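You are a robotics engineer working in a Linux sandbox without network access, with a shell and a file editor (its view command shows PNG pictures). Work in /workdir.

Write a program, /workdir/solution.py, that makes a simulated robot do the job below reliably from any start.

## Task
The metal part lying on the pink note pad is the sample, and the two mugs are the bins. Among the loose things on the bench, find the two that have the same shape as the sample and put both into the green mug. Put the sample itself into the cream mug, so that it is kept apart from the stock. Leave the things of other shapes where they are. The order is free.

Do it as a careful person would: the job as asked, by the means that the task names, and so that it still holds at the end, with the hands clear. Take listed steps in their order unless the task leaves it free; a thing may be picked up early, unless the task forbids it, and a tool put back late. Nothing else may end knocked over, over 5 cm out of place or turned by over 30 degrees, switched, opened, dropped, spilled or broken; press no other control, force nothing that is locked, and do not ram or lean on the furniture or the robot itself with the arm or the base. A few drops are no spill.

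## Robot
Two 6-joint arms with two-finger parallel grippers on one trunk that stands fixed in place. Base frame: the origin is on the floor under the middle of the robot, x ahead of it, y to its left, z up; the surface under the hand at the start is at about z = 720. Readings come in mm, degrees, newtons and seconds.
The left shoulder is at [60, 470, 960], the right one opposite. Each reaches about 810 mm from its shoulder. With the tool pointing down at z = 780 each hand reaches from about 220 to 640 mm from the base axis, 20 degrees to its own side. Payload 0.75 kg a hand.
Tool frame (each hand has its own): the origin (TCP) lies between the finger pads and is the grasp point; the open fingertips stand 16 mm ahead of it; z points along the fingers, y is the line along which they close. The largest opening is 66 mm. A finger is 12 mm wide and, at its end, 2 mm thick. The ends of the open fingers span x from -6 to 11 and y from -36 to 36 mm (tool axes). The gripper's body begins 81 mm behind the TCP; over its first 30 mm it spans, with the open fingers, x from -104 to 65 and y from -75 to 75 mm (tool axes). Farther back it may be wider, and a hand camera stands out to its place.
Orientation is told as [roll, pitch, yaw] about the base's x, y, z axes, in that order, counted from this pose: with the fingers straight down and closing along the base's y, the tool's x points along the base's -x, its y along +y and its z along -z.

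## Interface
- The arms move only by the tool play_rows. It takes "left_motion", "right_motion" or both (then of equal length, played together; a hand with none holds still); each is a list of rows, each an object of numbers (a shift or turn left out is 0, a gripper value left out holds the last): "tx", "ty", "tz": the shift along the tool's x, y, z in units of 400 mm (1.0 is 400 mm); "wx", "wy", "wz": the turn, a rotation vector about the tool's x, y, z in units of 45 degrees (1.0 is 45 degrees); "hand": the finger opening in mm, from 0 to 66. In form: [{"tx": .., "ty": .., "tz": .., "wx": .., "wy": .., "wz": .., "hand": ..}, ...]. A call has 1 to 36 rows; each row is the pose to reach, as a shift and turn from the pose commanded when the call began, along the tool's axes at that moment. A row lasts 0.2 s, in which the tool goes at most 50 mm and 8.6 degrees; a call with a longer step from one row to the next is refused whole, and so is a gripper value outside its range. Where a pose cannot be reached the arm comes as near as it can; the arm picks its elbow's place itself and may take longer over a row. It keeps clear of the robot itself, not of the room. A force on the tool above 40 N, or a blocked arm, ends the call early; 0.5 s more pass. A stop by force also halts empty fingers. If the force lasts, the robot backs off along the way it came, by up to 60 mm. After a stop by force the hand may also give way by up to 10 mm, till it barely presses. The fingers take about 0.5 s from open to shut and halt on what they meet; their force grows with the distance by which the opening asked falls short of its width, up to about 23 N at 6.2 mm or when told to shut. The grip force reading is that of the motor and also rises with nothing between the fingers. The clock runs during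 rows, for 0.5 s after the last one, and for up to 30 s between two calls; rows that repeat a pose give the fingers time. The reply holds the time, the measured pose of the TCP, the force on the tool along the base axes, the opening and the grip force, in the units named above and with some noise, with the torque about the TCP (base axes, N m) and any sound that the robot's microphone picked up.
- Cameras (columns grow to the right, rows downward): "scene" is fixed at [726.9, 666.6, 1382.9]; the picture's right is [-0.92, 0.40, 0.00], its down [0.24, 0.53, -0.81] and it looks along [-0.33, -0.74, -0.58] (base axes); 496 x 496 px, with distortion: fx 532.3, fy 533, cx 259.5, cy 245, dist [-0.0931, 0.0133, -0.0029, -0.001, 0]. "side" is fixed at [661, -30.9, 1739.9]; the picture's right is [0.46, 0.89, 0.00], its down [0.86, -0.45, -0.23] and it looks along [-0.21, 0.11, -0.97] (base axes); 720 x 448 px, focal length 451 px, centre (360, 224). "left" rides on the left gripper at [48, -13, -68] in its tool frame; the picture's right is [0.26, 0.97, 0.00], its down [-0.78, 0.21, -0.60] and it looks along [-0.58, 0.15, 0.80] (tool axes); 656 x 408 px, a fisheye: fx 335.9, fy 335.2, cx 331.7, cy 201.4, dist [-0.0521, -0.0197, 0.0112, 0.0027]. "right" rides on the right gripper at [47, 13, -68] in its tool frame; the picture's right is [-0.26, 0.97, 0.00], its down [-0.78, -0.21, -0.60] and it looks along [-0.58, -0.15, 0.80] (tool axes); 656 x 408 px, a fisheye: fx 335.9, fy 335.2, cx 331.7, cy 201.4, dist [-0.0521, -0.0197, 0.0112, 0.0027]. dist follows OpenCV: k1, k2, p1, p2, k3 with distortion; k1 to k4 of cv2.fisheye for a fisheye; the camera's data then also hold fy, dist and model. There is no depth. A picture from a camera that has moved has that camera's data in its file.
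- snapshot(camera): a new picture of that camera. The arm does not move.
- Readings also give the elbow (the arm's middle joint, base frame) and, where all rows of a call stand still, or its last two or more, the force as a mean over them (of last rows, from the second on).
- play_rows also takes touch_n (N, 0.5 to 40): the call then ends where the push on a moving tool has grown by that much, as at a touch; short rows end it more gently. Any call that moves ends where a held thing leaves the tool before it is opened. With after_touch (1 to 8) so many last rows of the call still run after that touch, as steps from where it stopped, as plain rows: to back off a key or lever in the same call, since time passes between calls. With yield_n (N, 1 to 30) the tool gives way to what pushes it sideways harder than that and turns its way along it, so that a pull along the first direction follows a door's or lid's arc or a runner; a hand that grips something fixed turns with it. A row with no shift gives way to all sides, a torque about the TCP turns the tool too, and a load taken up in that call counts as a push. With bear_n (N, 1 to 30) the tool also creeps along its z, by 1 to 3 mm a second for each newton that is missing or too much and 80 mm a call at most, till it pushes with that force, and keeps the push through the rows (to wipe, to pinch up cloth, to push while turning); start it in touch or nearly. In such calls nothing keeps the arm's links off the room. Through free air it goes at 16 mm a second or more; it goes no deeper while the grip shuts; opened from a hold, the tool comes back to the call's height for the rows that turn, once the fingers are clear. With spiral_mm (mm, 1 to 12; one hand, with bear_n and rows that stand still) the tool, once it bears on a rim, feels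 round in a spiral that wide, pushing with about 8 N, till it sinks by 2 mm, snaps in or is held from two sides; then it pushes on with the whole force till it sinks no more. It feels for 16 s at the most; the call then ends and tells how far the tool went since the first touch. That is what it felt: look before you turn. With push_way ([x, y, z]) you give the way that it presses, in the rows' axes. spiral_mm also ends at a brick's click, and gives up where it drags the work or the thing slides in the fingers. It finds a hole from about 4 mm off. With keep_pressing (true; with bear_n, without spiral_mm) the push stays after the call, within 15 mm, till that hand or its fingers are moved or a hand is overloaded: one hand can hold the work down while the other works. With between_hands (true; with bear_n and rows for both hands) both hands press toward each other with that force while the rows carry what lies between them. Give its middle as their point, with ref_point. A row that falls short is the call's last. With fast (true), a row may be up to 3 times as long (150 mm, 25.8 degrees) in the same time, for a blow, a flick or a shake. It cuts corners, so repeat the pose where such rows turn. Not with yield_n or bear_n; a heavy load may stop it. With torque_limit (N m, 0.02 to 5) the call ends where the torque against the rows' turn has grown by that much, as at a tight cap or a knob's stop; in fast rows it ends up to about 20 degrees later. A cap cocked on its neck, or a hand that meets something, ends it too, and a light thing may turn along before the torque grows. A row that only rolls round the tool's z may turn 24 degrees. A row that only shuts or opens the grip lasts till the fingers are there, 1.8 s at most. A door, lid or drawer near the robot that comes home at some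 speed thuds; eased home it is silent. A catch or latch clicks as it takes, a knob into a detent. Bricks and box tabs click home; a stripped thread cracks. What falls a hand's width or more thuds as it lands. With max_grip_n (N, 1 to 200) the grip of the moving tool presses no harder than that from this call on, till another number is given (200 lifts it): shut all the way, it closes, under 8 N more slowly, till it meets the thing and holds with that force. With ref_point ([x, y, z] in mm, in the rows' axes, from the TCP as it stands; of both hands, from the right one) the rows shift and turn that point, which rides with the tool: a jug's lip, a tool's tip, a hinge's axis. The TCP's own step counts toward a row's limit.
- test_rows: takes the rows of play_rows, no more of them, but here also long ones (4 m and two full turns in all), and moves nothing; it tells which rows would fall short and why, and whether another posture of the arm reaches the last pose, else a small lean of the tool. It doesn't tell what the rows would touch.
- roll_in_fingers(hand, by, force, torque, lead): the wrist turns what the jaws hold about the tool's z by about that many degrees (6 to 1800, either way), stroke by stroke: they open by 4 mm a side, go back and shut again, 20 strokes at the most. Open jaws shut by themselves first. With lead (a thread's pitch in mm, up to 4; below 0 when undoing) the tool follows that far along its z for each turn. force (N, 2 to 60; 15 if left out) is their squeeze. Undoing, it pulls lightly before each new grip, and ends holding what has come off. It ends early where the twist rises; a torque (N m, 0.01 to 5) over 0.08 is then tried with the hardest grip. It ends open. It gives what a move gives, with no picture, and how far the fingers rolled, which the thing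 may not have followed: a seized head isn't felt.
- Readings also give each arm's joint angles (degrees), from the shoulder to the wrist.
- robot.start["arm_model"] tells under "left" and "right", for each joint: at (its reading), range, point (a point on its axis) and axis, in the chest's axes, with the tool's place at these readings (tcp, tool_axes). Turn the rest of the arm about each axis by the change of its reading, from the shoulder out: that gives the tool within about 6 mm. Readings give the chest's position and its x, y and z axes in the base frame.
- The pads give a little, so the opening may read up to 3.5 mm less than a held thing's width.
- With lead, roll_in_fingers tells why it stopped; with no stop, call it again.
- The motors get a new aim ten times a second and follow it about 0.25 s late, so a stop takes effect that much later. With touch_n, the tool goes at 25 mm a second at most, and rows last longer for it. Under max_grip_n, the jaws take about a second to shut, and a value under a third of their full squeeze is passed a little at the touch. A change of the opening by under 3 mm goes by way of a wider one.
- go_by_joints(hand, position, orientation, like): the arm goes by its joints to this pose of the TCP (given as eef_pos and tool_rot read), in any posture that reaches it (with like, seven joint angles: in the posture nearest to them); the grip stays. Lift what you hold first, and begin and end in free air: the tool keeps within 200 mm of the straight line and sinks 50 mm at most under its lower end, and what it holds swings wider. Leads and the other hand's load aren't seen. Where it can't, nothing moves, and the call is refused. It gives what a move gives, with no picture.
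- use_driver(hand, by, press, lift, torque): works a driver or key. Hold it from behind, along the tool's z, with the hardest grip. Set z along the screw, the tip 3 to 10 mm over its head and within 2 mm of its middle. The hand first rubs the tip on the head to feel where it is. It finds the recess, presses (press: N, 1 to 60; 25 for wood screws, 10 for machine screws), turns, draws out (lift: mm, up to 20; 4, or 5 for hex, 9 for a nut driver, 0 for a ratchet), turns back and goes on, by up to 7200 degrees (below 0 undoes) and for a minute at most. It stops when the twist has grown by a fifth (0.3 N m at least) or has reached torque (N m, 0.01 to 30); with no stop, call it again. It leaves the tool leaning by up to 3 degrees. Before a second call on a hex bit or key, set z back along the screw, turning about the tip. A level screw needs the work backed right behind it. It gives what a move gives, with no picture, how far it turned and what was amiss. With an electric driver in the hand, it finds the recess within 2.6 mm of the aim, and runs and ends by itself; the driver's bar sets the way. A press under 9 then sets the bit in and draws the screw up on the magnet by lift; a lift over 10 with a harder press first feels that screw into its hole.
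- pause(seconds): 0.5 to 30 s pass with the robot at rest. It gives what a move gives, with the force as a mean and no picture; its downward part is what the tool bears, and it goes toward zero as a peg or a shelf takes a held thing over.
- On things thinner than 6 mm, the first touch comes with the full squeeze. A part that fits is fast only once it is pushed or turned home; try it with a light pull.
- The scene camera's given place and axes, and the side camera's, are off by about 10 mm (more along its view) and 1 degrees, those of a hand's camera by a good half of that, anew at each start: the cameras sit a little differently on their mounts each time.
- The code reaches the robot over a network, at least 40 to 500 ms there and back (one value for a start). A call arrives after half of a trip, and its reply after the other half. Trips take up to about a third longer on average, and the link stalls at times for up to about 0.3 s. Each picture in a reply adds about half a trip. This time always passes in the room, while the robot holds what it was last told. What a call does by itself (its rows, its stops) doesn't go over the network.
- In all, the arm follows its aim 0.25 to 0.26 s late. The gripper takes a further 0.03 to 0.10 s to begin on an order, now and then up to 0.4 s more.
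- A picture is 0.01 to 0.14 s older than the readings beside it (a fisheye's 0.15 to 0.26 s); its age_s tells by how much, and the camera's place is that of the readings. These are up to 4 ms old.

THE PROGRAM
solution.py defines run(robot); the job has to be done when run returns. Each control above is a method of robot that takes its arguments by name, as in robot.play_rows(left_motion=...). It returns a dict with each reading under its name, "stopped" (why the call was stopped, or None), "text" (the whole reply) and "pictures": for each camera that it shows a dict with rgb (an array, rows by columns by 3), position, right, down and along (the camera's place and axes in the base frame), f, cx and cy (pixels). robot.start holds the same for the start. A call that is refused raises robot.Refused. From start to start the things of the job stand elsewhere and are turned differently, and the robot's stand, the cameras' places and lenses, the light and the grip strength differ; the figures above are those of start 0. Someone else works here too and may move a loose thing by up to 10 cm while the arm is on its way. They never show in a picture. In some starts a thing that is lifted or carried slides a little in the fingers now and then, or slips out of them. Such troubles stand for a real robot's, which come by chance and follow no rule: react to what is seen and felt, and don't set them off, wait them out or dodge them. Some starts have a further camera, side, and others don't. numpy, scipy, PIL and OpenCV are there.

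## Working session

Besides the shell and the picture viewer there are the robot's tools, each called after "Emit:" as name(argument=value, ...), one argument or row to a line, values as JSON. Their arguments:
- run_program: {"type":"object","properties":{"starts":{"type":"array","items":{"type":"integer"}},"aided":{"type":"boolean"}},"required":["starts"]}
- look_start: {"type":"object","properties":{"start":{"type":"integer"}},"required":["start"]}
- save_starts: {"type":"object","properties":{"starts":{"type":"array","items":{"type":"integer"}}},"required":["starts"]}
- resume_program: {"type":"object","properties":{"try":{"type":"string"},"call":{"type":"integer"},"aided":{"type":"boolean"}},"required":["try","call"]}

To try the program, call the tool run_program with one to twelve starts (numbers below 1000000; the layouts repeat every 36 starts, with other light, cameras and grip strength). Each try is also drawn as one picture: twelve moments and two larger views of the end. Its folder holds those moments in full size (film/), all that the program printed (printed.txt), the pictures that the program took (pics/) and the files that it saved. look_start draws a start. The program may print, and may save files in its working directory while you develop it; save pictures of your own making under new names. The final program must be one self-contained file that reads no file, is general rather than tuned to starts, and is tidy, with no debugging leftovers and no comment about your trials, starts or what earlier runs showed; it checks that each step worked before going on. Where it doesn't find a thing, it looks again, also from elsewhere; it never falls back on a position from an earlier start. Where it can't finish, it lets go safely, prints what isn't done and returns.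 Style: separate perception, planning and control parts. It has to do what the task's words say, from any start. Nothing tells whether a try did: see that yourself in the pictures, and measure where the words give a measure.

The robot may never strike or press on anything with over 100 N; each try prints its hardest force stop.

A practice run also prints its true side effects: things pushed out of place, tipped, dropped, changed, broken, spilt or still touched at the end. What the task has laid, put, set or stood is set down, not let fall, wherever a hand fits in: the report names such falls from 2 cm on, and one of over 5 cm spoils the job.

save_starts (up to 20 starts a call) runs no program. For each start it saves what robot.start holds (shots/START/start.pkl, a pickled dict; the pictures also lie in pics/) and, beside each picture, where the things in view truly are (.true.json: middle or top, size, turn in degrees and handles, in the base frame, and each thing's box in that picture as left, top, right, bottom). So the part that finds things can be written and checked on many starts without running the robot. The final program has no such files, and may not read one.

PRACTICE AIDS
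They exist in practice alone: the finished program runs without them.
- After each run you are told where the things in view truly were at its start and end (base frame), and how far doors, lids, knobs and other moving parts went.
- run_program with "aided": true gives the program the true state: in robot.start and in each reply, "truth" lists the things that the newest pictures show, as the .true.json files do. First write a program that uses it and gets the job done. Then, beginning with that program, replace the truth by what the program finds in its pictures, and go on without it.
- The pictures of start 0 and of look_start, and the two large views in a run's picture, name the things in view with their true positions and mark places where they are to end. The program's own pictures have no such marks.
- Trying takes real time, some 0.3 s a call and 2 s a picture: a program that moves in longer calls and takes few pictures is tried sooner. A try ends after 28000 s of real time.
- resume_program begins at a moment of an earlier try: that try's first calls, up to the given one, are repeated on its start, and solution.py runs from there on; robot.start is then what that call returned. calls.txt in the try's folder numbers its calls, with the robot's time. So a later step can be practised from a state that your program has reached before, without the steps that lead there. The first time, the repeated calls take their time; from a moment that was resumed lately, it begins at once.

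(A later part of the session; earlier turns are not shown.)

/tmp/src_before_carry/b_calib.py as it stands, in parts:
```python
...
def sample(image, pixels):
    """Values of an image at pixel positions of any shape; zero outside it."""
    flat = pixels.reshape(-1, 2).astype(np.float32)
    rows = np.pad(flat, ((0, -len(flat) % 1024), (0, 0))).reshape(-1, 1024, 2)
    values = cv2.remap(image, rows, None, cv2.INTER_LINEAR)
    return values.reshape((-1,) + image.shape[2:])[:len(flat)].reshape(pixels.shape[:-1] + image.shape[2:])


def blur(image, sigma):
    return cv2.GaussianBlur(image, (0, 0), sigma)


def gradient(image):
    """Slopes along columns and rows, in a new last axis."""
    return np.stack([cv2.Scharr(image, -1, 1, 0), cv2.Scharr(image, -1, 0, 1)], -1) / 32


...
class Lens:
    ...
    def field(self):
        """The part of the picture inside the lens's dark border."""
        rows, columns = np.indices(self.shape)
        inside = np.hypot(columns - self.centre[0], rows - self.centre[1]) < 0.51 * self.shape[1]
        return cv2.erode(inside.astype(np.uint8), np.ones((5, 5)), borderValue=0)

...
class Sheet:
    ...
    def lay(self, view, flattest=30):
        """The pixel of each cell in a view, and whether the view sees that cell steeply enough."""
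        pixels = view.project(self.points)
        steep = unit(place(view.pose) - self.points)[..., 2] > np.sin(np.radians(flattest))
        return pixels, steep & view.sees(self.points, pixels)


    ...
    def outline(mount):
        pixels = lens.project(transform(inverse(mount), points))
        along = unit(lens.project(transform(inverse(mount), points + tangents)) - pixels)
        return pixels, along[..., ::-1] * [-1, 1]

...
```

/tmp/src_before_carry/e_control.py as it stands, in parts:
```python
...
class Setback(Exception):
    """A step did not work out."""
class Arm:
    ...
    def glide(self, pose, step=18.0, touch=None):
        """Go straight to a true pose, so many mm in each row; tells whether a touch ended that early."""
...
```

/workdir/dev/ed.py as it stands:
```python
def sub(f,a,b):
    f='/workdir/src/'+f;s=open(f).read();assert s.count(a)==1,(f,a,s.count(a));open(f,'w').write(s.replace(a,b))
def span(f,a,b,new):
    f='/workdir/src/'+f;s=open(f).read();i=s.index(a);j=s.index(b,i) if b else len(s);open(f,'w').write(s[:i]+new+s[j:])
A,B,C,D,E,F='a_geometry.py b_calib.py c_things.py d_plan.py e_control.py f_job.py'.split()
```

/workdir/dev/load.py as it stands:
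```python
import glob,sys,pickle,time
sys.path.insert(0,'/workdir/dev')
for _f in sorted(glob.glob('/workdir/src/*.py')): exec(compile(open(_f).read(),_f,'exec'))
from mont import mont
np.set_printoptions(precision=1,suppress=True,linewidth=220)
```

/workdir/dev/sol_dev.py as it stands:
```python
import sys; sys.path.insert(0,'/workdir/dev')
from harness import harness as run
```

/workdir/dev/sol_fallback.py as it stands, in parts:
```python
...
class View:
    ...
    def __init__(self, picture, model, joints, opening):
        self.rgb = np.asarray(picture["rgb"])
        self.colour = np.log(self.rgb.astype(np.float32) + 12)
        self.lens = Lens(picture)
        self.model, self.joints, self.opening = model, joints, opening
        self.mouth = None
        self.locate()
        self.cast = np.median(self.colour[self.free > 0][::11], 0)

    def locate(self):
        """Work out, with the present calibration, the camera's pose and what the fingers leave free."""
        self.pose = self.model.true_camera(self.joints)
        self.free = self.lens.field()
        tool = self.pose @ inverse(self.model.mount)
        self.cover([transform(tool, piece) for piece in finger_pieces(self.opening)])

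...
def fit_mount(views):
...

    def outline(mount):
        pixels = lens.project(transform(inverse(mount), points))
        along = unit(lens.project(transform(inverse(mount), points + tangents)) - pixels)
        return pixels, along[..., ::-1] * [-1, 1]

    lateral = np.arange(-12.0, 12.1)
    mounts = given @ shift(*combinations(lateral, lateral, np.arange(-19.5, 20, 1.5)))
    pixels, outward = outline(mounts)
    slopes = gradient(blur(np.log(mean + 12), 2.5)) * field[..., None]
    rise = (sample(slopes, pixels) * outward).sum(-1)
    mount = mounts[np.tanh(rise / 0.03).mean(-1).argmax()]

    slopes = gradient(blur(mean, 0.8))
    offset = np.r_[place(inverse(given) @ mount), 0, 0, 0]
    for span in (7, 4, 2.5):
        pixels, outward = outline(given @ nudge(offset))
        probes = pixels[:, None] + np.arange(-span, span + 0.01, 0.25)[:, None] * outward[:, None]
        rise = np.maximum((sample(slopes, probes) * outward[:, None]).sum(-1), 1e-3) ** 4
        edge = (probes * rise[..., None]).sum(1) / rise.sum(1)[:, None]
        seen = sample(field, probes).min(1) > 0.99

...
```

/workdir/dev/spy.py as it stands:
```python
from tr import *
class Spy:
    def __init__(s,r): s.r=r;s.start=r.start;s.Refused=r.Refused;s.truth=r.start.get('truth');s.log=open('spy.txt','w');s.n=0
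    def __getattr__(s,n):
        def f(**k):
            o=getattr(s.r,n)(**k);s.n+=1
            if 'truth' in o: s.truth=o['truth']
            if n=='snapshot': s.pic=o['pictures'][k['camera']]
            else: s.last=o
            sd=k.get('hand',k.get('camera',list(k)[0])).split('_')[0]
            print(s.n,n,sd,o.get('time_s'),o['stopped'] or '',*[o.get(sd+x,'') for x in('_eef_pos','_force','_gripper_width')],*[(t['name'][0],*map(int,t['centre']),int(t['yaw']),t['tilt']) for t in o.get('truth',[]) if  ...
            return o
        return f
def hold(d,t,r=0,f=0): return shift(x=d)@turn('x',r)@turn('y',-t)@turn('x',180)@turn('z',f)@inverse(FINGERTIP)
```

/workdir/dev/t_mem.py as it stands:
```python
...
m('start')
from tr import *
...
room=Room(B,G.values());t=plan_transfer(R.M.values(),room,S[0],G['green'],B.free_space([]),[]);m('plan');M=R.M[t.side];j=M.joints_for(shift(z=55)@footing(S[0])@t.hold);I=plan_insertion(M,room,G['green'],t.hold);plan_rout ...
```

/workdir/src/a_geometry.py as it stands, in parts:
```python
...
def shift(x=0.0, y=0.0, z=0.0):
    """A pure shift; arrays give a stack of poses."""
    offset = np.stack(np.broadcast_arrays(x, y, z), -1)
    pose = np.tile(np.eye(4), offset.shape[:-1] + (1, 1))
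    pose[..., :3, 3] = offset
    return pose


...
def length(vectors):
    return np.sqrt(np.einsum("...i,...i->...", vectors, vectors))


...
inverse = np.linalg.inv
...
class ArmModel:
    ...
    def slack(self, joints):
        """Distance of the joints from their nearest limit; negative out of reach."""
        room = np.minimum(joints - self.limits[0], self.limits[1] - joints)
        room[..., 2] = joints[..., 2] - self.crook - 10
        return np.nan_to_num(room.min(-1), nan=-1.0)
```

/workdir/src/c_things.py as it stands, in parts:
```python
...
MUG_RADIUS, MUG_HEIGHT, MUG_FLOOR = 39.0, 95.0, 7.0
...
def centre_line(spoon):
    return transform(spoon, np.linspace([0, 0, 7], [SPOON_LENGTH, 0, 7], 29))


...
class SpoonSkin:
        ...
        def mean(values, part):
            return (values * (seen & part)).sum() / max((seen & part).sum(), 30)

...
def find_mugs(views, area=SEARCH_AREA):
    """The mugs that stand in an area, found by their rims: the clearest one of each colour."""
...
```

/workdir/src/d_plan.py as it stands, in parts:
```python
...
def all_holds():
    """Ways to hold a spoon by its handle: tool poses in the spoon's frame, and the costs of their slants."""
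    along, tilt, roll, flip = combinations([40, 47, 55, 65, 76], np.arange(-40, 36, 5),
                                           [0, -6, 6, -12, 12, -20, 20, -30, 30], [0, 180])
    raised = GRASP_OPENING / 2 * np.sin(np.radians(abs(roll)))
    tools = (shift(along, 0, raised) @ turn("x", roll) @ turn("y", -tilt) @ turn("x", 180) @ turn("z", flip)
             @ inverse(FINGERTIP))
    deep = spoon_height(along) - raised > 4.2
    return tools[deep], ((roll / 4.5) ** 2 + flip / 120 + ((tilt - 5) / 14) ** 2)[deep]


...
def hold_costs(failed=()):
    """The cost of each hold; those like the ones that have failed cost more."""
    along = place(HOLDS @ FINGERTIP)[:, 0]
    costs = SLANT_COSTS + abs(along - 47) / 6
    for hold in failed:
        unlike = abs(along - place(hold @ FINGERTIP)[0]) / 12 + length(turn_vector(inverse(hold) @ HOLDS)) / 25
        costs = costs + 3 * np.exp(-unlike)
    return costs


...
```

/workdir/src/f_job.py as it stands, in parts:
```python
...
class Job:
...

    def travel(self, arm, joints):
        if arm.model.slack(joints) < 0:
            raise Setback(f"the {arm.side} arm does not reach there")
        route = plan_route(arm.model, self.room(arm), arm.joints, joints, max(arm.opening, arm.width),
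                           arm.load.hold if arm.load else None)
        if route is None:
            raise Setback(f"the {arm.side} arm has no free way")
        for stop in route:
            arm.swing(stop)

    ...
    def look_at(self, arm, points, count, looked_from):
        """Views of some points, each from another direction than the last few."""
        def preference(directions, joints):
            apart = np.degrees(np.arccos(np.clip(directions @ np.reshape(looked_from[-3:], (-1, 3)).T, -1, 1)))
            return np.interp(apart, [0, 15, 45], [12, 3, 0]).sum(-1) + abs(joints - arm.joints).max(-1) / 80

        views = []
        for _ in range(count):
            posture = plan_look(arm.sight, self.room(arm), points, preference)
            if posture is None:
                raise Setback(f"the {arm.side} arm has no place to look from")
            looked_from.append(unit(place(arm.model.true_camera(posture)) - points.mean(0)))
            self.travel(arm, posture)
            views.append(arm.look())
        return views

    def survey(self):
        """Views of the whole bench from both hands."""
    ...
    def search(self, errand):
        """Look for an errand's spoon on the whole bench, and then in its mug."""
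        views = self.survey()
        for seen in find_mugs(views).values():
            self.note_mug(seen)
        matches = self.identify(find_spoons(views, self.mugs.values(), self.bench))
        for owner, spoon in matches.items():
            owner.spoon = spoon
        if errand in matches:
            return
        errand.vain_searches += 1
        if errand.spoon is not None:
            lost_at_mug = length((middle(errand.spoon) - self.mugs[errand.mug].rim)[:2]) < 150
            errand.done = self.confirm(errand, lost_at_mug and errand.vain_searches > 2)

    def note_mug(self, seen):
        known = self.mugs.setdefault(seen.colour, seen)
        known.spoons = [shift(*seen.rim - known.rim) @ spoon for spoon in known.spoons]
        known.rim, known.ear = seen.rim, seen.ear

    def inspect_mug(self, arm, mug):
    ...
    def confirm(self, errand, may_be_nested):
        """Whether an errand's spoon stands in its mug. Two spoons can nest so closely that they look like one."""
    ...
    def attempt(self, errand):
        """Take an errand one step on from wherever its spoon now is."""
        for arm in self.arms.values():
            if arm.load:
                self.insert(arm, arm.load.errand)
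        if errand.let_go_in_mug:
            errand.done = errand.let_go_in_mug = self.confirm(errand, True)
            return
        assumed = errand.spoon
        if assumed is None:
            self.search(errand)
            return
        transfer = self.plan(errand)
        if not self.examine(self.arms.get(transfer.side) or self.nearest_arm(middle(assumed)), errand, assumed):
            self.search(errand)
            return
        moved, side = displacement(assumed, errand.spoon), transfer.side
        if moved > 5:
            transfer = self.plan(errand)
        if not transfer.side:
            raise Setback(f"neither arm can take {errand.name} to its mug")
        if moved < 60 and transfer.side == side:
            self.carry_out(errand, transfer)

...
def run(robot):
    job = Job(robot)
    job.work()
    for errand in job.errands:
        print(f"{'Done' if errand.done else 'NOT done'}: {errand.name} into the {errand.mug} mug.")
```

```bash
cd /workdir; cat src/c_things.py; cat dev/harness.py
```

```text
# ======================================================================================
# Perception: mugs, note pad and spoons
# ======================================================================================

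MUG_RADIUS, MUG_HEIGHT, MUG_FLOOR = 39.0, 95.0, 7.0
SPOON_LENGTH = 140.0
SEARCH_AREA = ((110, -440), (790, 450))
LEAST_LIKENESS, LEAST_CLARITY = 0.19, 0.38


class Outline:
    """Curves, in a thing's own frame, along which it shows edges; they are judged in named parts."""

    def __init__(self, **parts):
        curves = [(name, curve) for name, (_, members) in parts.items() for curve in members]
        self.points = np.vstack([curve for _, curve in curves])
        self.tangents = np.vstack([unit(np.gradient(curve, axis=0)) for _, curve in curves])
        names = np.concatenate([[name] * len(curve) for name, curve in curves])
        self.members = np.array([names == name for name in parts], float).T
        self.weights = np.array([weight for weight, _ in parts.values()])

    def sums(self, views, poses, tolerance):
        """For each pose and part: the summed edge support, and the number of points seen."""
        points = transform(poses, self.points)
        tangents = self.tangents @ np.swapaxes(poses[..., :3, :3], -1, -2)
        return np.sum([view.edge_support(points, tangents, tolerance) for view in views], 0) @ self.members

    def support(self, views, poses, tolerance):
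        """The mean edge support of each part, for each pose."""
        total, count = self.sums(views, poses, tolerance)
        return total / np.maximum(count, 0.6 * np.sqrt(len(views)) * self.members.sum(0))

    def share_seen(self, views, pose):
        return self.sums(views, pose, 1.0)[1] / self.members.sum(0) @ np.maximum(self.weights, 0) / len(views)

    def score(self, views, poses, tolerance):
        parts = self.support(views, poses, tolerance)
        return np.where(self.weights < 0, np.maximum(parts, 0), parts) @ self.weights

    def fit(self, views, pose_of, spread, tolerances, trials=200, start=0.0):
        """Search round a start, ever more finely, for the values whose pose the pictures support best."""
        random = np.random.default_rng(0)
        spread = np.array(spread, float)
        kept, scatter = np.zeros((1, len(spread))), np.diag(spread ** 2)
        for tolerance in tolerances:
            steps = random.multivariate_normal(0 * spread, scatter, trials)
            values = np.vstack([kept, kept[random.integers(len(kept), size=trials)] + steps])
            scores = self.score(views, pose_of(*(start + values).T), tolerance) - 0.002 * length(values / spread) ** 2
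            kept = values[np.argsort(-scores)[:trials // 14]]
            scatter = 0.5 * np.cov(kept.T) + 0.1 * scatter
        return pose_of(*start + kept[:3].mean(0))

    def search(self, views, pose_of, grid, spread, count=6):
        """Poses fitted from the best points of a grid of values: those that peak along its first axis."""
        values = np.stack(np.meshgrid(*grid, indexing="ij"), -1).reshape(len(grid[0]), -1, len(grid))
        scores = np.array([self.score(views, pose_of(*row.T), 1.5) for row in values])
        best = scores.max(1)
        tops = np.flatnonzero(best == ndimage.maximum_filter1d(best, 5))
        starts = [values[row, scores[row].argmax()] for row in sorted(tops, key=lambda row: -best[row])[:count]]
        return [self.fit(views, pose_of, spread, (1.5, 1.0, 0.7, 0.7), start=start) for start in starts]


def spoon_height(along):
    """Height of a lying spoon's outline, so far from the end of its handle."""
    return np.interp(along, [0, 12, 22, 32, 52, 72, 84, 93, 115, 140],
                     [1.5, 1.3, 2.0, 3.4, 7.0, 10.9, 12.8, 12.0, 9.4, 8.6])


def spoon_half_width(along):
    bowl = 14.4 * np.sqrt(np.clip(1 - ((along - 116.5) / 23.5) ** 2, 0, 1))
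    return np.maximum(bowl, np.interp(along, [15, 30, 50, 70, 88], [4.3, 4.0, 3.4, 2.7, 2.3]))


def handle_curves(first, last, count, beside=0.0):
    along = np.linspace(first, last, count)
    return [np.c_[along, sign * (spoon_half_width(along) + beside), spoon_height(along)] for sign in (-1, 1)]


def bowl_curve(beside=0.0):
    angle = np.radians(np.linspace(-160, 160, 22))
    along = 116.5 + (23.5 + beside) * np.cos(angle)
    return np.c_[along, (14.4 + beside) * np.sin(angle) * (1 - 0.08 * np.cos(angle)), spoon_height(along)]


def circle(radius, count=36):
    angle = np.linspace(0, 2 * np.pi, count, endpoint=False)
    return radius * np.c_[np.cos(angle), np.sin(angle), 0 * angle]


def ear_curves(radius, half_width):
    angle = np.radians(np.linspace(-80, 80, 12))
    return [np.c_[46 + radius * np.cos(angle), np.full(12, y), -41 + radius * np.sin(angle)]
            for y in (-half_width, half_width)]


# A spoon's frame: x runs from the end of the handle to the tip of the bowl, z out of the hollow side.
HANDLE_END = np.array([[1.2, -2.6, 1.5], [0, 0, 1.5], [1.2, 2.6, 1.5]])
KEEL = np.array([[100, 0, 4.5], [106, 0, 1.8], [112, 0, 0.4], [118, 0, 0], [124, 0, 0.6], [130, 0, 2.1], [135, 0, 4.4]])
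SPOON_MIDDLE, SPOON_BOWL, SPOON_TIP = shift([70.0, 116.0, SPOON_LENGTH], 0.0, [7.0, 9.0, 8.6])
TURNED_OVER = SPOON_MIDDLE @ turn("x", 180) @ inverse(SPOON_MIDDLE)
LYING_SPOON = Outline(handle=(0.5, handle_curves(4, 88, 15)), bowl=(0.45, [bowl_curve()]), end=(0.05, [HANDLE_END]),
                      beyond=(-0.15, handle_curves(-22, -7, 3)),
                      beside=(-0.35, handle_curves(4, 80, 6, 8.0) + [bowl_curve(8.0)[1:-1:2]]))
HELD_SPOON = Outline(tail=(0.3, handle_curves(4, 44, 9)), neck=(0.3, handle_curves(50, 90, 9)),
                     bowl=(0.2, [bowl_curve()]), keel=(0.1, [KEEL]), end=(0.1, [HANDLE_END]),
                     beyond=(-0.15, handle_curves(-16, -5, 3)), ahead=(-0.15, handle_curves(145, 156, 3)))
STANDING_SPOON = Outline(tail=(0.45, handle_curves(3, 32, 6)), neck=(0.45, handle_curves(44, 88, 7)),
                         end=(0.1, [HANDLE_END]), beyond=(-0.1, handle_curves(-14, -6, 2)),
                         beside=(-0.3, handle_curves(6, 76, 5, 7.0)))
RIM = Outline(outer=(0.6, [circle(MUG_RADIUS)]), inner=(0.4, [circle(MUG_RADIUS - 4)]))
WALL = Outline(sides=(1.0, [np.linspace([6, sign * 38.4, -12], [6, sign * 37.5, -85], 10) for sign in (-1, 1)]))
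EAR = Outline(outer=(1.0, ear_curves(26, 5.5)), inner=(0.5, ear_curves(18, 5.5)), round=(-0.5, ear_curves(37, 13)))


def middle(spoon):
    return place(spoon @ SPOON_MIDDLE)


def centre_line(spoon):
    return transform(spoon, np.linspace([0, 0, 7], [SPOON_LENGTH, 0, 7], 29))


def displacement(first, second):
    """How far a spoon's parts lie, on average, from where they are at another pose."""
    return length(centre_line(first) - centre_line(second)).mean()


def varied(spoon, pivot=SPOON_MIDDLE):
    """The poses near a spoon's, as a function of a shift and three turns about a pivot in its frame."""
    def pose_of(along, across, up, yaw, pitch, roll):
        return (spoon @ pivot @ shift(along, across, up) @ turn("y", pitch) @ turn("z", yaw) @ turn("x", roll)
                @ inverse(pivot))
    return pose_of


def contrast(colour):
    return np.sqrt((gradient(blur(colour, 0.8)) ** 2).sum(-1).mean(-1))


def fuse(views, sheet, flattest, feature):
    """The mean, over the views that see each cell of a sheet, of a feature of their pictures."""
    total, count = 0.0, 0.0
    for view in views:
        pixels, seen = sheet.lay(view, flattest)
        total = total + np.atleast_3d(feature(sample(view.colour, pixels), seen)) * seen[..., None]
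        count = count + seen[..., None]
    return (total / (count + 0.3)).astype(np.float32)


def peaks(scores, sheet, spacing, count):
    """Places of the highest local maxima of a score on a sheet."""
    found = np.argwhere((scores == ndimage.maximum_filter(scores, spacing)) & (scores > 0.02))
    return sheet.position(found[np.argsort(-scores[tuple(found.T)])[:count], ::-1])


def views_of(views, point, flattest=35, most=8):
    """The nearest views that see a point."""
    seeing = [view for view in views if view.sees(point, view.project(point))
              and unit(place(view.pose) - point)[2] > np.sin(np.radians(flattest))]
    return sorted(seeing, key=lambda view: length(place(view.pose) - point))[:most]


def area_round(point, reach=190):
    return point[:2] - reach, point[:2] + reach


class SpoonSkin:
    """Judges whether there is bare metal within a spoon's outline and a plain ground round it."""

    def __init__(self):
        x, y = np.meshgrid(np.arange(-14, 155.0), np.arange(-28, 29.0))
        body = (abs(y) <= spoon_half_width(x)) & (x >= 0) & (x <= SPOON_LENGTH)
        distance = ndimage.distance_transform_edt(~body)
        self.points = np.stack([x, y, spoon_height(x)], -1)
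        self.body, self.ground, self.bowl = body, (distance > 5) & (distance < 12), x > 93
        self.quarters = [body & self.bowl & (i * (x - 116) > 0) & (j * y > 0) for i in (-1, 1) for j in (-1, 1)]

    def patches(self, views, spoon):
        """The colours on and round a spoon in each view, and where they are seen."""
        points = transform(spoon, self.points)
        pixels = [view.project(points) for view in views]
        return (np.array([blur(sample(view.colour, at) - view.cast, 0.7) for view, at in zip(views, pixels)]),
                np.array([view.sees(points, at) for view, at in zip(views, pixels)]))

    def flaws(self, views, spoon):
        colour, seen = self.patches(views, spoon)
        busy = np.array([contrast(patch) for patch in colour])

        def mean(values, part):
            return (values * (seen & part)).sum() / max((seen & part).sum(), 30)

        glitter = min(mean(busy, quarter) for quarter in self.quarters)
        dull = mean(busy, self.ground & self.bowl) / (glitter + 1e-6)
        tinted = mean(length(colour - colour.mean(-1, keepdims=True)) > 0.25, self.body)
        lopsided = mean(abs(colour - colour[:, ::-1]).mean(-1), self.ground & seen[:, ::-1])
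        return dull + lopsided + 2 * tinted if glitter > 0 else np.inf

    def sparkle(self, views, spoon):
        """The contrast within the bowl in its weakest direction: reflections run every way, edges only one."""
        bowl, weakest = self.body & self.bowl, []
        for colour, seen in zip(*self.patches(views, spoon)):
            if seen[bowl].mean() > 0.6:
                slopes = gradient(blur(colour.mean(-1), 0.7))[bowl & seen]
                weakest.append(np.linalg.svd(slopes, compute_uv=False)[-1] / np.sqrt(len(slopes)))
        return np.mean(weakest) if weakest else 0.0


SPOON_SKIN = SpoonSkin()


def spoon_likeness(views, spoon):
    """How much like a lying spoon the views look at a pose: in outline, and in what is within it."""
    views = views_of(views, place(spoon @ SPOON_BOWL))
    if not views:
        return 0.0
    handle, bowl, _, _, beside = np.maximum(LYING_SPOON.support(views, spoon, 0.8), 0)
    return np.clip([np.sqrt(handle * bowl) - 0.4 * beside, 1.4 - SPOON_SKIN.flaws(views, spoon),
                    SPOON_SKIN.sparkle(views, spoon) / 0.07], 0, 1).prod()


def refine_spoon(views, spoon, spread=(5, 3, 3, 3, 2, 8)):
    return LYING_SPOON.fit(views, varied(spoon), spread, (2.5, 2.0, 1.5, 1.0, 0.8, 0.8))


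def spoon_at(views, bowl):
    """The spoon, either way up, that best fits a glittering spot taken for its bowl; or None."""
    heading, x, y = combinations(np.arange(0, 360, 4), (-5, 0, 5), (-5, 0, 5))
    poses = shift(bowl[0] + x, bowl[1] + y, bowl[2] - 9) @ turn("z", heading) @ shift(x=-116)
    rough = poses[LYING_SPOON.score(views, poses, 2.5).argmax()]
    if SPOON_SKIN.flaws(views, rough) > 1.5:
        return None
    upright = refine_spoon(views, rough)
    overturned = refine_spoon(views, upright @ TURNED_OVER, (4, 3, 3, 3, 5, 8))
    scores = LYING_SPOON.score(views, np.array([upright, overturned]), 0.8)
    return overturned if scores[1] > scores[0] + 0.015 else upright


def past_mugs(views, mugs):
    return [view.past([piece for mug in mugs for piece in mug.pieces()]) for view in views]


def overlap(first, second):
    """Whether two outlines of spoons lie for the most part on one another."""
    first, second = centre_line(first), centre_line(second)
    return np.median(length((first[:, None] - second)[..., :2]).min(1)) < 14 or length(first[23] - second[23]) < 18


def doubt(spoon, mugs, bench):
    """How apt other things at this place, or a mug's foot and shadow, are to pass for a spoon."""
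    if any(length((centre_line(spoon) - mug.rim)[:, :2]).min() < MUG_RADIUS + 10 for mug in mugs):
        return 0.5
    return 0.6 * bench.clutter_under(spoon) if bench else 0.1


def find_spoons(views, mugs, bench, area=SEARCH_AREA, candidates=14):
    """The spoons that lie in an area, the clearest first."""
    views = past_mugs(views, mugs)
    offsets = length(np.stack(np.mgrid[-36:37, -36:37], -1))
    ring = ((offsets > 29) & (offsets < 36)).astype(np.float32)
    rated = []
    for height in (9, 19):
        sheet = Sheet(*area, 1.0, BENCH_Z + height)
        busy = fuse(views, sheet, 35, lambda colour, _: contrast(colour))[..., 0]
        glitter = cv2.erode(blur(busy, 4), (offsets < 8).astype(np.uint8)[28:45, 28:45])
        for bowl in peaks(glitter / (cv2.filter2D(busy, -1, ring / ring.sum()) + 0.03), sheet, 31, candidates):
            near = views_of(views, bowl)
            spoon = spoon_at(near, bowl) if near else None
            if spoon is not None and middle(spoon)[0] > PLATFORM[1][0] - 10:
                rated.append((spoon_likeness(views, spoon) * (1 - doubt(spoon, mugs, bench)), spoon))
    spoons = []
    for likeness, spoon in sorted(rated, key=lambda item: -item[0]):
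        if likeness > LEAST_LIKENESS and not any(overlap(spoon, other) for other in spoons):
            spoons.append(spoon)
    return spoons


def spoon_below(views, spoon):
    """A spoon's pose made exact from just above it; None if it is not there."""
    fitted = LYING_SPOON.fit(views, varied(spoon), (2, 2, 0.3, 1.2, 0.3, 3), (1.5, 1.0, 0.7, 0.5))
    return fitted if LYING_SPOON.support(views, fitted, 0.8)[:2].max() > 0.3 else None


class HandView:
    """A picture of the other hand, judged in that hand's frame, less the edges that a backdrop shows too."""

    def __init__(self, view, tool, opening, backdrop, mouth=None):
        self.view = view.past([transform(tool, piece) for piece in finger_pieces(opening) + [PALM]], mouth)
        self.tool, self.backdrop = tool, backdrop

    def edge_support(self, points, tangents, tolerance):
        curves = transform(self.tool, points), tangents @ self.tool[:3, :3].T
        support, seen = self.view.edge_support(*curves, tolerance)
        return support - np.maximum(self.backdrop.edge_support(*curves, tolerance)[0], 0) * seen, seen


def measure_hold(views, hold):
    """The tool's pose on a spoon that may have slid and swung in the fingers; None if no spoon shows there."""
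    def pose_of(pitch, along, up, yaw, roll):
        return (pads @ turn("y", pitch) @ shift(z=up) @ turn("z", yaw) @ turn("x", roll)
                @ shift(-along, 0, -spoon_height(along)))

    pads = shift(3, 0, 11) @ turn("y", -np.degrees(np.arctan2(hold[0, 2], hold[0, 0])))
    grid = np.arange(-105, 106, 2.5), np.arange(4, 92, 5), np.arange(-12, 13, 3), [0], (0, 180)
    spoons = np.array([spoon for view in views for spoon in HELD_SPOON.search([view], pose_of, grid, (3, 6, 2, 2, 7))])
    # The play in the joints shifts the hand a little from one picture to the next.
    play = shift(*combinations(range(-4, 5), [0], range(-4, 5)))[:, None]
    scores = np.mean([HELD_SPOON.score([view], play @ spoons, 0.7).max(0) for view in views], 0)
    scores -= [0.1 * min(displacement(spoon, inverse(hold)) / 25, 1) for spoon in spoons]
    least = 0.22 * max(HELD_SPOON.share_seen(views, inverse(hold)), 0.6)
    return inverse(spoons[scores.argmax()]) if scores.max() > least else None


@dataclass(eq=False)
class Mug:
    rim: np.ndarray
    ear: float
    colour: str
    spoons: list = field(default_factory=list)
    looked_from: list = field(default_factory=list)

    @property
    def mouth(self):
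        return self.rim, MUG_RADIUS - 5

    def pieces(self):
        """Convex bodies that cover the cup, its ear and the handles that stand in it."""
        cup = self.rim + np.vstack([circle(MUG_RADIUS, 16), circle(MUG_RADIUS - 2, 16) - [0, 0, MUG_HEIGHT]])
        ear = transform(shift(*self.rim) @ turn("z", self.ear), np.vstack(ear_curves(32, 6)))
        return [cup, ear] + [transform(spoon, np.vstack(handle_curves(0, 50, 2))) for spoon in self.spoons]


def judge_wall(view, rim):
    """How clear the outline and how green the colour of a mug's side is; None if the view doesn't show it."""
    toward = place(view.pose) - rim
    facing = shift(*rim) @ turn("z", bearing_of(toward))
    bearing, drop = combinations(range(-45, 46, 15), range(12, 80, 10))
    points = place(facing @ turn("z", bearing) @ shift(MUG_RADIUS - 1, 0, -drop))
    pixels = view.project(points)
    seen = view.sees(points, pixels)
    if seen.sum() < 10 or length(toward[:2]) < 80:
        return None
    return WALL.score([view], facing, 1.2), np.median(sample(view.colour, pixels)[seen] @ [-1, 1, 0])


def ear_bearing(views, mug):
    """The direction in which a mug's ear stands out."""
    bearings = np.arange(0, 360, 3)
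    views = [view.past(mug.pieces()[:1]) for view in views]
    return bearings[EAR.score(views, shift(*mug.rim) @ turn("z", bearings), 2.0).argmax()]


def refine_rim(views, rim, spread=2.0):
    """The middle of a mug's rim near a guess, and how clearly the views show it."""
    pose = RIM.fit(views, lambda *offset: shift(*rim - [0, 0, 1]) @ shift(*offset),
                   (spread, spread, 2 if len(views) > 1 else 0.3), (spread, 1.5, 0.8, 0.8), 100)
    return place(pose) + [0, 0, 1], RIM.score(views, pose, 0.8)


def mug_has_moved(views, mug):
    """Whether views that have a mug's place in them fail to show its rim there."""
    points = mug.rim + circle(MUG_RADIUS)
    views = [view for view in views_of(views, mug.rim, 12) if view.sees(points, view.project(points)).mean() > 0.7]
    if not views:
        return False
    rim, clarity = refine_rim(views, mug.rim, 3.0)
    return clarity < 0.3 or length(rim - mug.rim) > 9


def find_mugs(views, area=SEARCH_AREA):
    """The mugs that stand in an area, found by their rims: the clearest one of each colour."""
    sheet = Sheet(*area, 1.0, BENCH_Z + MUG_HEIGHT)
    edges = fuse(views, sheet, 14, edge_field)
    y, x = np.mgrid[-42:43, -42:43]
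    ring, angle = abs(np.hypot(x, y) - MUG_RADIUS + 2) < 3.5, 2 * np.arctan2(y, x)
    roundness = sum(cv2.filter2D(edges[..., channel], -1, ring * wave(angle) / ring.sum())
                    for channel, wave in enumerate((np.cos, np.sin)))
    rated = []
    for centre in peaks(roundness, sheet, 51, 4):
        near = views_of(views, centre, 14)
        rim, clarity = refine_rim(near, centre) if near else (centre, 0)
        walls = [wall for wall in (judge_wall(view, rim) for view in near) if wall]
        outline, greenness = np.median(walls, 0) if walls else (0, 0)
        if clarity > 0.38 and outline > 0.15:
            mug = Mug(rim, 0.0, "green" if greenness > 0.2 else "cream")
            mug.ear = ear_bearing(near, mug)
            rated.append((clarity * outline * min(len(near), 3), mug))
    return {mug.colour: mug for _, mug in sorted(rated, key=lambda item: item[0])}


def standing_clarity(views, spoon):
    tail, neck, _, _, beside = np.maximum(STANDING_SPOON.support(views, spoon, 0.7), 0)
    return np.sqrt(tail * neck) - 0.4 * beside


def standing_spoons(views, mug):
    """The spoons that stand in a mug, their handles leaning on its rim."""
    def pose_of(bearing, x, y, z, roll):
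        rest = place(turn("z", bearing) @ shift(MUG_RADIUS - 6))
        tip = place(turn("z", bearing) @ shift(x - 22, y, z + MUG_FLOOR + 2 - MUG_HEIGHT))
        down = unit(tip - rest)
        return (shift(*(mug.rim + tip).T) @ turn("z", bearing_of(down))
                @ turn("y", -np.degrees(np.arcsin(down[..., 2]))) @ turn("x", roll) @ turn("y", 2.7)
                @ shift(-SPOON_LENGTH, 0, -spoon_height(SPOON_LENGTH)))

    views = [view.past([], mug.mouth) for view in views]
    grid = np.arange(0, 360, 4), np.arange(-8, 50, 11), np.arange(-24, 25, 8), [0], (0, 90, 180, 270)
    fitted = STANDING_SPOON.search(views, pose_of, grid, (3, 7, 6, 3, 40))
    spoons = []
    for spoon in sorted(fitted, key=lambda spoon: -standing_clarity(views, spoon)):
        if standing_clarity(views, spoon) > LEAST_CLARITY:
            spoons.append(spoon)
            # What one handle explains must not count for another.
            pieces = [transform(spoon, np.vstack(handle_curves(at, at + 35, 3))) for at in (0, 35, 70, 105)]
            views = [view.past(pieces, view.mouth) for view in views]
    return spoons


class BenchMap:
    """The bench from above, fused from all views: where it is bare, how high things are, where the pad is."""

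    def __init__(self, views, spoons):
        self.sheet = Sheet((110, -540), (800, 560), 2.0, BENCH_Z + 6)
        colour, seen = self.fuse_colours(views)
        red, green, blue = np.moveaxis(blur(colour, 1.0), -1, 0)
        levels = np.clip(colour * 70 + 128, 0, 255).astype(np.uint8)
        stands_out = abs(levels.astype(float) - cv2.medianBlur(levels, 25)).max(-1) / 70 > 0.13
        tinted = (abs(red - green - 0.03) > 0.12) | (abs(blue - red + 0.07) > 0.19)
        self.covered = self.painted((stands_out | tinted | ~seen).astype(np.uint8), spoons, 0)
        self.covered = cv2.morphologyEx(self.covered, cv2.MORPH_OPEN, np.ones((2, 2)))
        self.relief = self.heights()
        self.pad = self.find_pad(colour)
        things = self.covered * ndimage.binary_erosion(seen, iterations=12, border_value=1)
        if self.pad is not None:
            things[length(self.sheet.points - self.pad) < 66] = 0
        self.clearance = self.distance_from(things)
        self.roller_clearance = self.distance_from(self.rollers(things))

    def distance_from(self, mask):
        return cv2.distanceTransform((mask == 0).astype(np.uint8), cv2.DIST_L2, 5) * self.sheet.step

    def rollers(self, things):
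        """A mask of what is long and slim: pens, which roll at a small knock, and the gap past the bench's edge."""
        mask = np.zeros_like(things)
        for outline in cv2.findContours(cv2.dilate(things, np.ones((3, 3))), cv2.RETR_EXTERNAL,
                                        cv2.CHAIN_APPROX_SIMPLE)[0]:
            short, long = np.sort(cv2.minAreaRect(outline)[1]) * self.sheet.step
            if long > 120 and short < 0.4 * long:
                cv2.fillPoly(mask, [outline], 1)
        return mask

    def fuse_colours(self, views):
        """The colour of each cell, counted from the bench's, and whether any view sees it."""
        layers = []
        for view in views:
            pixels, seen = self.sheet.lay(view, 38)
            layers.append(np.ma.array(sample(blur(view.colour, 1.0), pixels), mask=np.dstack([~seen] * 3)))
        layers = np.ma.array(layers)
        for _ in range(4):
            coarse = layers[:, ::5, ::5]
            casts = np.ma.median((coarse - np.ma.median(coarse, 0)).reshape(len(views), -1, 3), 1)
            layers -= casts.filled(0)[:, None, None]
        fused = np.ma.median(layers, 0)
        seen = ~np.ma.getmaskarray(fused)[..., 0]
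        return (fused - np.median(fused.data[seen], 0)).filled(0).astype(np.float32), seen

    def painted(self, mask, spoons, value):
        mask = mask.copy()
        for spoon in spoons:
            cells = self.sheet.cells(transform(spoon, LYING_SPOON.points))
            cv2.fillConvexPoly(mask, cv2.convexHull(np.round(cells).astype(np.int32)), value)
        return mask

    def heights(self):
        """Heights that the hands keep above: over loose things, and over bulky ones such as pillows."""
        _, regions = cv2.connectedComponents(1 - cv2.dilate(self.covered, np.ones((7, 7))))
        bare = regions == np.bincount(regions.ravel(), regions.ravel() > 0).argmax()
        bulky = (~bare & (self.sheet.points[..., 0] > PLATFORM[1][0] + 150)).astype(np.uint8)
        bulky = cv2.dilate(cv2.erode(bulky, np.ones((81, 81))), np.ones((85, 85)))
        depth = self.distance_from(1 - bulky)
        return BENCH_Z + np.interp(depth, [0, 30, 160], [20, 70, 150]).astype(np.float32)

    def height_at(self, points):
        return sample(self.relief, np.clip(self.sheet.cells(points), 0, np.array(self.relief.shape[::-1]) - 1))

    def clearance_at(self, points):
        """The distance from the things that are to be left alone; nought off the map."""
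        return sample(self.clearance, self.sheet.cells(points))

    def roller_clearance_at(self, points):
        return sample(self.roller_clearance, self.sheet.cells(points))

    def clutter_under(self, spoon):
        """The share of a spoon's outline that lies on such things."""
        return np.mean(self.clearance_at(transform(spoon, np.vstack(handle_curves(4, 88, 15) + [bowl_curve()]))) < 5)

    def free_space(self, spoons):
        """A function that gives the distance from all that is not bare bench, with spoons lying like this."""
        distance = self.distance_from(self.painted(self.covered, spoons, 1))
        return lambda points: sample(distance, self.sheet.cells(points))

    def find_pad(self, colour):
        """The middle of the pink note pad, or None."""
        red, green, blue = np.moveaxis(colour, -1, 0)
        pink = ((red - green > 0.12) & (blue - green > 0.06)).astype(np.uint8)
        pink = cv2.morphologyEx(pink, cv2.MORPH_OPEN, np.ones((5, 5)))
        pink = cv2.morphologyEx(pink, cv2.MORPH_CLOSE, np.ones((15, 15)))
        _, _, stats, centres = cv2.connectedComponentsWithStats(pink)
        areas = np.r_[0, stats[1:, cv2.CC_STAT_AREA]] * self.sheet.step ** 2
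        return self.sheet.position(centres[areas.argmax()]) if areas.max() > 2000 else None


from spy import *
import load,traceback,inspect
SEEN=set()
def harness(robot,patch=None):
    robot=Spy(robot);LOG=[];CALLS=[];out=open('job.txt','w');J=[]
    def say(*a): print('%3d'%robot.n,*a,file=out,flush=True)
    load.print=lambda *a:(say('PRINT',*a),None if a[0].startswith("Done") or (robot.n,a[0]) in SEEN or SEEN.add((robot.n,a[0])) else print(robot.n,str(a[0]).replace('Setback: ','').split('; the comm')[0][:130]))
    sp=lambda p:'None' if p is None else '(%.0f %.0f %.0f y%.0f p%.0f%s)'%(*middle(p),bearing_of(p[:3,0]),np.degrees(np.arcsin(p[2,0])),' OVER' if p[2,2]<0 else '')
    look=Arm.look
    def spied(a):
        v=look(a);v.index=len(LOG)
        LOG.append(dict(tag=[f.function for f in inspect.stack()[1:] if f.function not in('look_at','f')][0],n=robot.n,side=a.side,pic={k:x for k,x in robot.pic.items() if k!='rgb'},png=cv2.imencode('.png',robot.pic['rgb'])[1],joints=a.joints,width=a.width,truth=robot.truth));return v
    Arm.look=spied
    def wrap(name,show):
        g=getattr(load,name)
        def f(views,*a):
            t=time.time();r=g(views,*a);I=[getattr(v,'view',v).index for v in views];CALLS.append((name,I,([[(v.tool,v.backdrop.index,v.view.mouth) for v in views]] if name=='measure_hold' else [])+copy.deepcopy([list(x) if type(x).__name__=='dict_values' else None if isinstance(x,BenchMap) else x for x in a]),copy.deepcopy(r)));x=show(r,views,*a)
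            if x is not None: say(name,'%d-%d'%(I[0],I[-1]),x)
            return r
        setattr(load,name,f)
    wrap('find_spoons',lambda r,V,m,*a:[sp(p)+'%.2f'%spoon_likeness(past_mugs(V,m),p) for p in r])
    wrap('find_mugs',lambda r,*a:[(m.colour,m.rim.round(),int(m.ear)) for m in r.values()])
    wrap('spoon_below',lambda r,V,p:(sp(r),(100*LYING_SPOON.support(V,p if r is None else r,.8)).round()))
    wrap('measure_hold',lambda r,V,h:(hd(h),None if r is None else (hd(r),round(HELD_SPOON.score(V,inverse(r),.7),2),(100*HELD_SPOON.support(V,inverse(r),.7)).round(),min([round(length(t['centre']-middle(V[-1].tool@inverse(r)))) for t in robot.truth or [] if t['name']=='teaspoon']+[999]))))
    wrap('standing_spoons',lambda r,V,m:[sp(p)+str((100*STANDING_SPOON.support([v.past([],(m.rim,34)) for v in V],p,.7)).round()) for p in r])
    wrap('mug_has_moved',lambda r,V,m:(m.colour,r,(refine_rim(V,m.rim,3)[0]-m.rim).round(),round(refine_rim(V,m.rim,3)[1],2)) if r or len(V)==1 else None)
    def method(cls,name,show):
        g=getattr(cls,name)
        def f(s,*a):
            r=g(s,*a);say(name,show(r,s,*a));return r
        setattr(cls,name,f)
    method(Job,'__init__',lambda r,s,*a:J.append(s))
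    method(Job,'plan',lambda r,s,e:e.name+' '+desc(r))
    method(Job,'bring_over',lambda r,s,a,m:'%.1f bend %d tip %s pitch %.0f'%(r.cost,r.bend,(place(r.tool@inverse(a.load.hold)@SPOON_TIP)-m.rim+[0,0,88]).round(),np.degrees(np.arccos(-r.tool[2,2]))))
    method(Arm,'land',lambda r,a,p:(place(a.pose)-place(p),place(a.pose@FINGERTIP)[2].round(1),robot.last[a.side+'_force']))
    method(Arm,'release',lambda r,a:robot.last[a.side+'_force'])
    g=load.adjust_bundle;load.adjust_bundle=lambda *a:(lambda r:(say('bundle',r),r)[1])(g(*a))
    np.set_printoptions(legacy='1.25')
    if patch: patch(robot,say)
    try: load.run(robot)
    except Exception: say(traceback.format_exc());print(traceback.format_exc()[-700:])
    finally:
        pickle.dump(dict(start=robot.start,log=LOG,calls=CALLS,cal={s:(a.model.mount,a.model.errors) for s,a in J[0].arms.items()}),open('data.pkl','wb'))
```

```bash
cd /workdir/dev; cat t_mem.py; cat > /tmp/e1.py <<'E'
from ed import *
sub(F,'''    def travel(self, arm, joints):
        if arm.model.slack(joints) < 0:
            raise Setback(f"the {arm.side} arm does not reach there")
''','''    def draw_out(self, arm):
        """Lift a held spoon straight up out of any mug that it reaches into."""
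        for mug in self.mugs.values():
            offsets = centre_line(arm.pose @ inverse(arm.load.hold)) - mug.rim
            depth = -offsets[length(offsets[:, :2]) < MUG_RADIUS, 2].min(initial=0)
            if depth > 0:
                arm.glide(shift(z=depth + 35) @ arm.pose, 12)

    def travel(self, arm, joints):
        if arm.model.slack(joints) < 0:
            raise Setback(f"the {arm.side} arm does not reach there")
        if arm.load:
            self.draw_out(arm)
''')
sub(F,'''        for seen in find_mugs(views).values():
            self.note_mug(seen)
        matches''','''        for seen in find_mugs(views).values():
            self.note_mug(seen)
        if self.misses_a_mug():
            errand.vain_searches += 1
            return
        matches''')
sub(F,'''        """Look for an errand's spoon on the whole bench, and then in its mug."""''','''        """Look on the whole bench for the mugs and an errand's spoon, and then for that spoon in its mug."""''')
sub(F,'''        known.rim, known.ear = seen.rim, seen.ear
''','''        known.rim, known.ear, known.missing = seen.rim, seen.ear, False

    def misses_a_mug(self):
        return any(mug.missing for mug in self.mugs.values())
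''')
sub(F,'''                return views
        raise Setback(f"the {mug.colour} mug is not''','''                return views
        mug.missing = True
        raise Setback(f"the {mug.colour} mug is not''')
sub(F,'''        if errand.let_go_in_mug:
            errand.done = errand.let_go_in_mug = self.confirm(errand, True)
            return
        assumed = errand.spoon
        if assumed is None:
            self.search(errand)
            return
''','''        assumed = errand.spoon
        if assumed is None or self.misses_a_mug():
            self.search(errand)
            return
        if errand.let_go_in_mug:
            errand.done = errand.let_go_in_mug = self.confirm(errand, True)
            return
''')
sub(F,'''        print(f"{'Done' if errand.done else 'NOT done'}: {errand.name} into the {errand.mug} mug.")''',
'''        holds = errand.done and not job.mugs[errand.mug].missing
        print(f"{'Done' if holds else 'NOT done'}: {errand.name} into the {errand.mug} mug.")''')
sub(C,'''    colour: str
    spoons''','''    colour: str
    missing: bool = False
    spoons''')
sub(D,'flip / 120','flip / 90')
sub(D,'costs = costs + 3 * np.exp(-unlike)','costs = costs + 1.5 * np.exp(-unlike)')
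E
python /tmp/e1.py 2>&1 || (cd /workdir/dev; PYTHONPATH=. python /tmp/e1.py); cat load.py; python t_mem.py
```

```text
import resource
m('start')
from tr import *
m('import');R=Run('27_148');m('data');V=R.views(range(18));m('views')
for s in SIDES: fit_mount([v for v in V if v.model is R.M[s]])
m('mount');calibrate(list(R.M.values()),V);m('cal');G=find_mugs(V);m('mugs');S=find_spoons(V,G.values(),None);m('spoons');B=BenchMap(past_mugs(V,G.values()),S);m('bench');del V;m('del')
room=Room(B,G.values());t=plan_transfer(R.M.values(),room,S[0],G['green'],B.free_space([]),[]);m('plan');M=R.M[t.side];j=M.joints_for(shift(z=55)@footing(S[0])@t.hold);I=plan_insertion(M,room,G['green'],t.hold);plan_route(M,room,j,M.joints_for(OVER_MUG@I.tool,I.bend),6,t.hold);m('route')
Traceback (most recent call last):
  File "/tmp/e1.py", line 1, in <module>
    from ed import *
ModuleNotFoundError: No module named 'ed'
import glob,sys,pickle,time
sys.path.insert(0,'/workdir/dev')
for _f in sorted(glob.glob('/workdir/src/*.py')): exec(compile(open(_f).read(),_f,'exec'))
from mont import mont
np.set_printoptions(precision=1,suppress=True,linewidth=220)
start 10 10
import 95 95
data 115 115
views 216 212
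mount 401 266
cal 423 290
mugs 423 335
spoons 454 305
bench 540 311
del 540 310
plan 540 310
route 540 310
```

```bash
cd /workdir/dev; cat > e1.py <<'E'
from ed import *
sub(F,'''            depth = -offsets[length(offsets[:, :2]) < MUG_RADIUS, 2].min(initial=0)
            if depth > 0:
                arm.glide(shift(z=depth + 35) @ arm.pose, 12)
''','''            lowest = offsets[length(offsets[:, :2]) < MUG_RADIUS, 2].min(initial=np.inf)
            if lowest < 10:
                arm.glide(shift(z=35 - lowest) @ arm.pose, 12)
''')
sub(B,'''        self.colour = np.log(self.rgb.astype(np.float32) + 12)
''','')
sub(B,'''    def locate(self):
        """Work out''','''    @property
    def colour(self):
        return cv2.LUT(self.rgb, np.log(np.arange(256, dtype=np.float32) + 12))

    def locate(self):
        """Work out''')
sub(B,'''self.rgb = np.asarray(picture["rgb"])''','''self.rgb = np.ascontiguousarray(picture["rgb"], np.uint8)''')
sub(B,'''    pixels, outward = outline(mounts)
    slopes = gradient(blur(np.log(mean + 12), 2.5)) * field[..., None]
    rise = (sample(slopes, pixels) * outward).sum(-1)
    mount = mounts[np.tanh(rise / 0.03).mean(-1).argmax()]
''','''    slopes = gradient(blur(np.log(mean + 12), 2.5)) * field[..., None]
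    rises = [np.tanh((sample(slopes, pixels) * outward).sum(-1) / 0.03).mean(-1)
             for pixels, outward in map(outline, np.array_split(mounts, 25))]
    mount = mounts[np.concatenate(rises).argmax()]
''')
span(C,'''        layers = []
        for view in views:
            pixels, seen = self.sheet.lay(view, 38)''','''        for _ in range(4):
            coarse''','''        layers = np.ma.masked_all((len(views),) + self.sheet.points.shape, np.float32)
        for index, view in enumerate(views):
            pixels, seen = self.sheet.lay(view, 38)
            layers[index, seen] = sample(blur(view.colour, 1.0), pixels)[seen]
''')
sub(C,'''        fused = np.ma.median(layers, 0)
''','''        fused = np.ma.vstack([np.ma.median(band, 0) for band in np.array_split(layers, 20, axis=1)])
''')
E
python e1.py; time python t_mem.py; grep -n "\.colour" ../src/*.py | grep -v mug
```

```text
start 10 10
import 95 95
data 115 116
views 162 160
mount 176 176
cal 364 195
mugs 364 273
spoons 392 251
bench 392 274
del 392 273
plan 392 273
route 392 273
../src/b_calib.py:90:        self.cast = np.median(self.colour[self.free > 0][::11], 0)
../src/b_calib.py:134:            self.edges = [edge_field(self.colour, self.free)]
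../src/b_calib.py:216:    grey = sample(view.colour.mean(-1), pixels)
../src/c_things.py:145:        total = total + np.atleast_3d(feature(sample(view.colour, pixels), seen)) * seen[..., None]
../src/c_things.py:182:        return (np.array([blur(sample(view.colour, at) - view.cast, 0.7) for view, at in zip(views, pixels)]),
../src/c_things.py:343:    return WALL.score([view], facing, 1.2), np.median(sample(view.colour, pixels)[seen] @ [-1, 1, 0])
../src/c_things.py:457:            layers[index, seen] = sample(blur(view.colour, 1.0), pixels)[seen]
real	0m24.126s
user	0m24.086s
sys	0m1.570s
```

```bash
cd /workdir/dev; cat > e1.py <<'E'
from ed import *
sub(C,'np.ma.masked_all((len(views),) + self.sheet.points.shape, np.float32)','np.ma.array(np.zeros((len(views),) + self.sheet.points.shape, np.float32), mask=True)')
E
python e1.py; python t_mem.py | tail -1; cp sol_dev.py ../solution.py; cat summ.py j.sh t.sh
```

```text
route 404 256
import sys,glob,re
for d in sorted(sum([glob.glob(f'/workdir/runs/{int(a):03d}_*') for a in sys.argv[1:]],[]),key=lambda d:(d[:17],int(d.split('start')[1]))):
    J=open(d+'/job.txt').read();print(d[14:],J.splitlines()[-1].split()[0],'surveys',len(re.findall(r'find_mugs (\d+)-(\d+)',J))-sum(int(b)-int(a)<10 for a,b in re.findall(r'find_mugs (\d+)-(\d+)',J)),'empty',len(re.findall(r'find_spoons \d+-\d+ \[\]\n.*(?:find_spoons|find_mugs)',J)),'mugmoved',len(re.findall(r"mug_has_moved.*True",J)),'stand',[l.count('(') for l in J.splitlines() if 'standing_sp' in l],'done',J.count('PRINT Done'))
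#!/bin/bash
# j.sh run start from to
awk -v a=$3 -v b=$4 '$1>=a && $1<=b' /workdir/runs/$(printf %03d $1)_start$2/job.txt | sed "s/array//g; s/[][()',]//g; s/\. / /g; s/  */ /g; s/the first matching spoon/1st/; s/the second matching spoon/2nd/" | cut -c1-170
#!/bin/bash
# t.sh run start from to : only the things that changed
awk -v a=$3 -v b=$4 '$1>=a && $1<=b && $2!="pause" && $2!="snapshot"' /workdir/runs/$(printf %03d $1)_start$2/spy.txt | python -c "
import sys,re
last=[]
for l in sys.stdin:
    m=re.findall(r\"\('[mt]'[^)]*\)\",l);h=l.split(\"('\")[0].replace('; the commanded pose is now the measured one','').replace('go_by_joints','go').replace('play_rows','pl')
    print(re.sub(r'[][,\']','',h+' '.join(x for x in m if x not in last)));last=m or last
"
```

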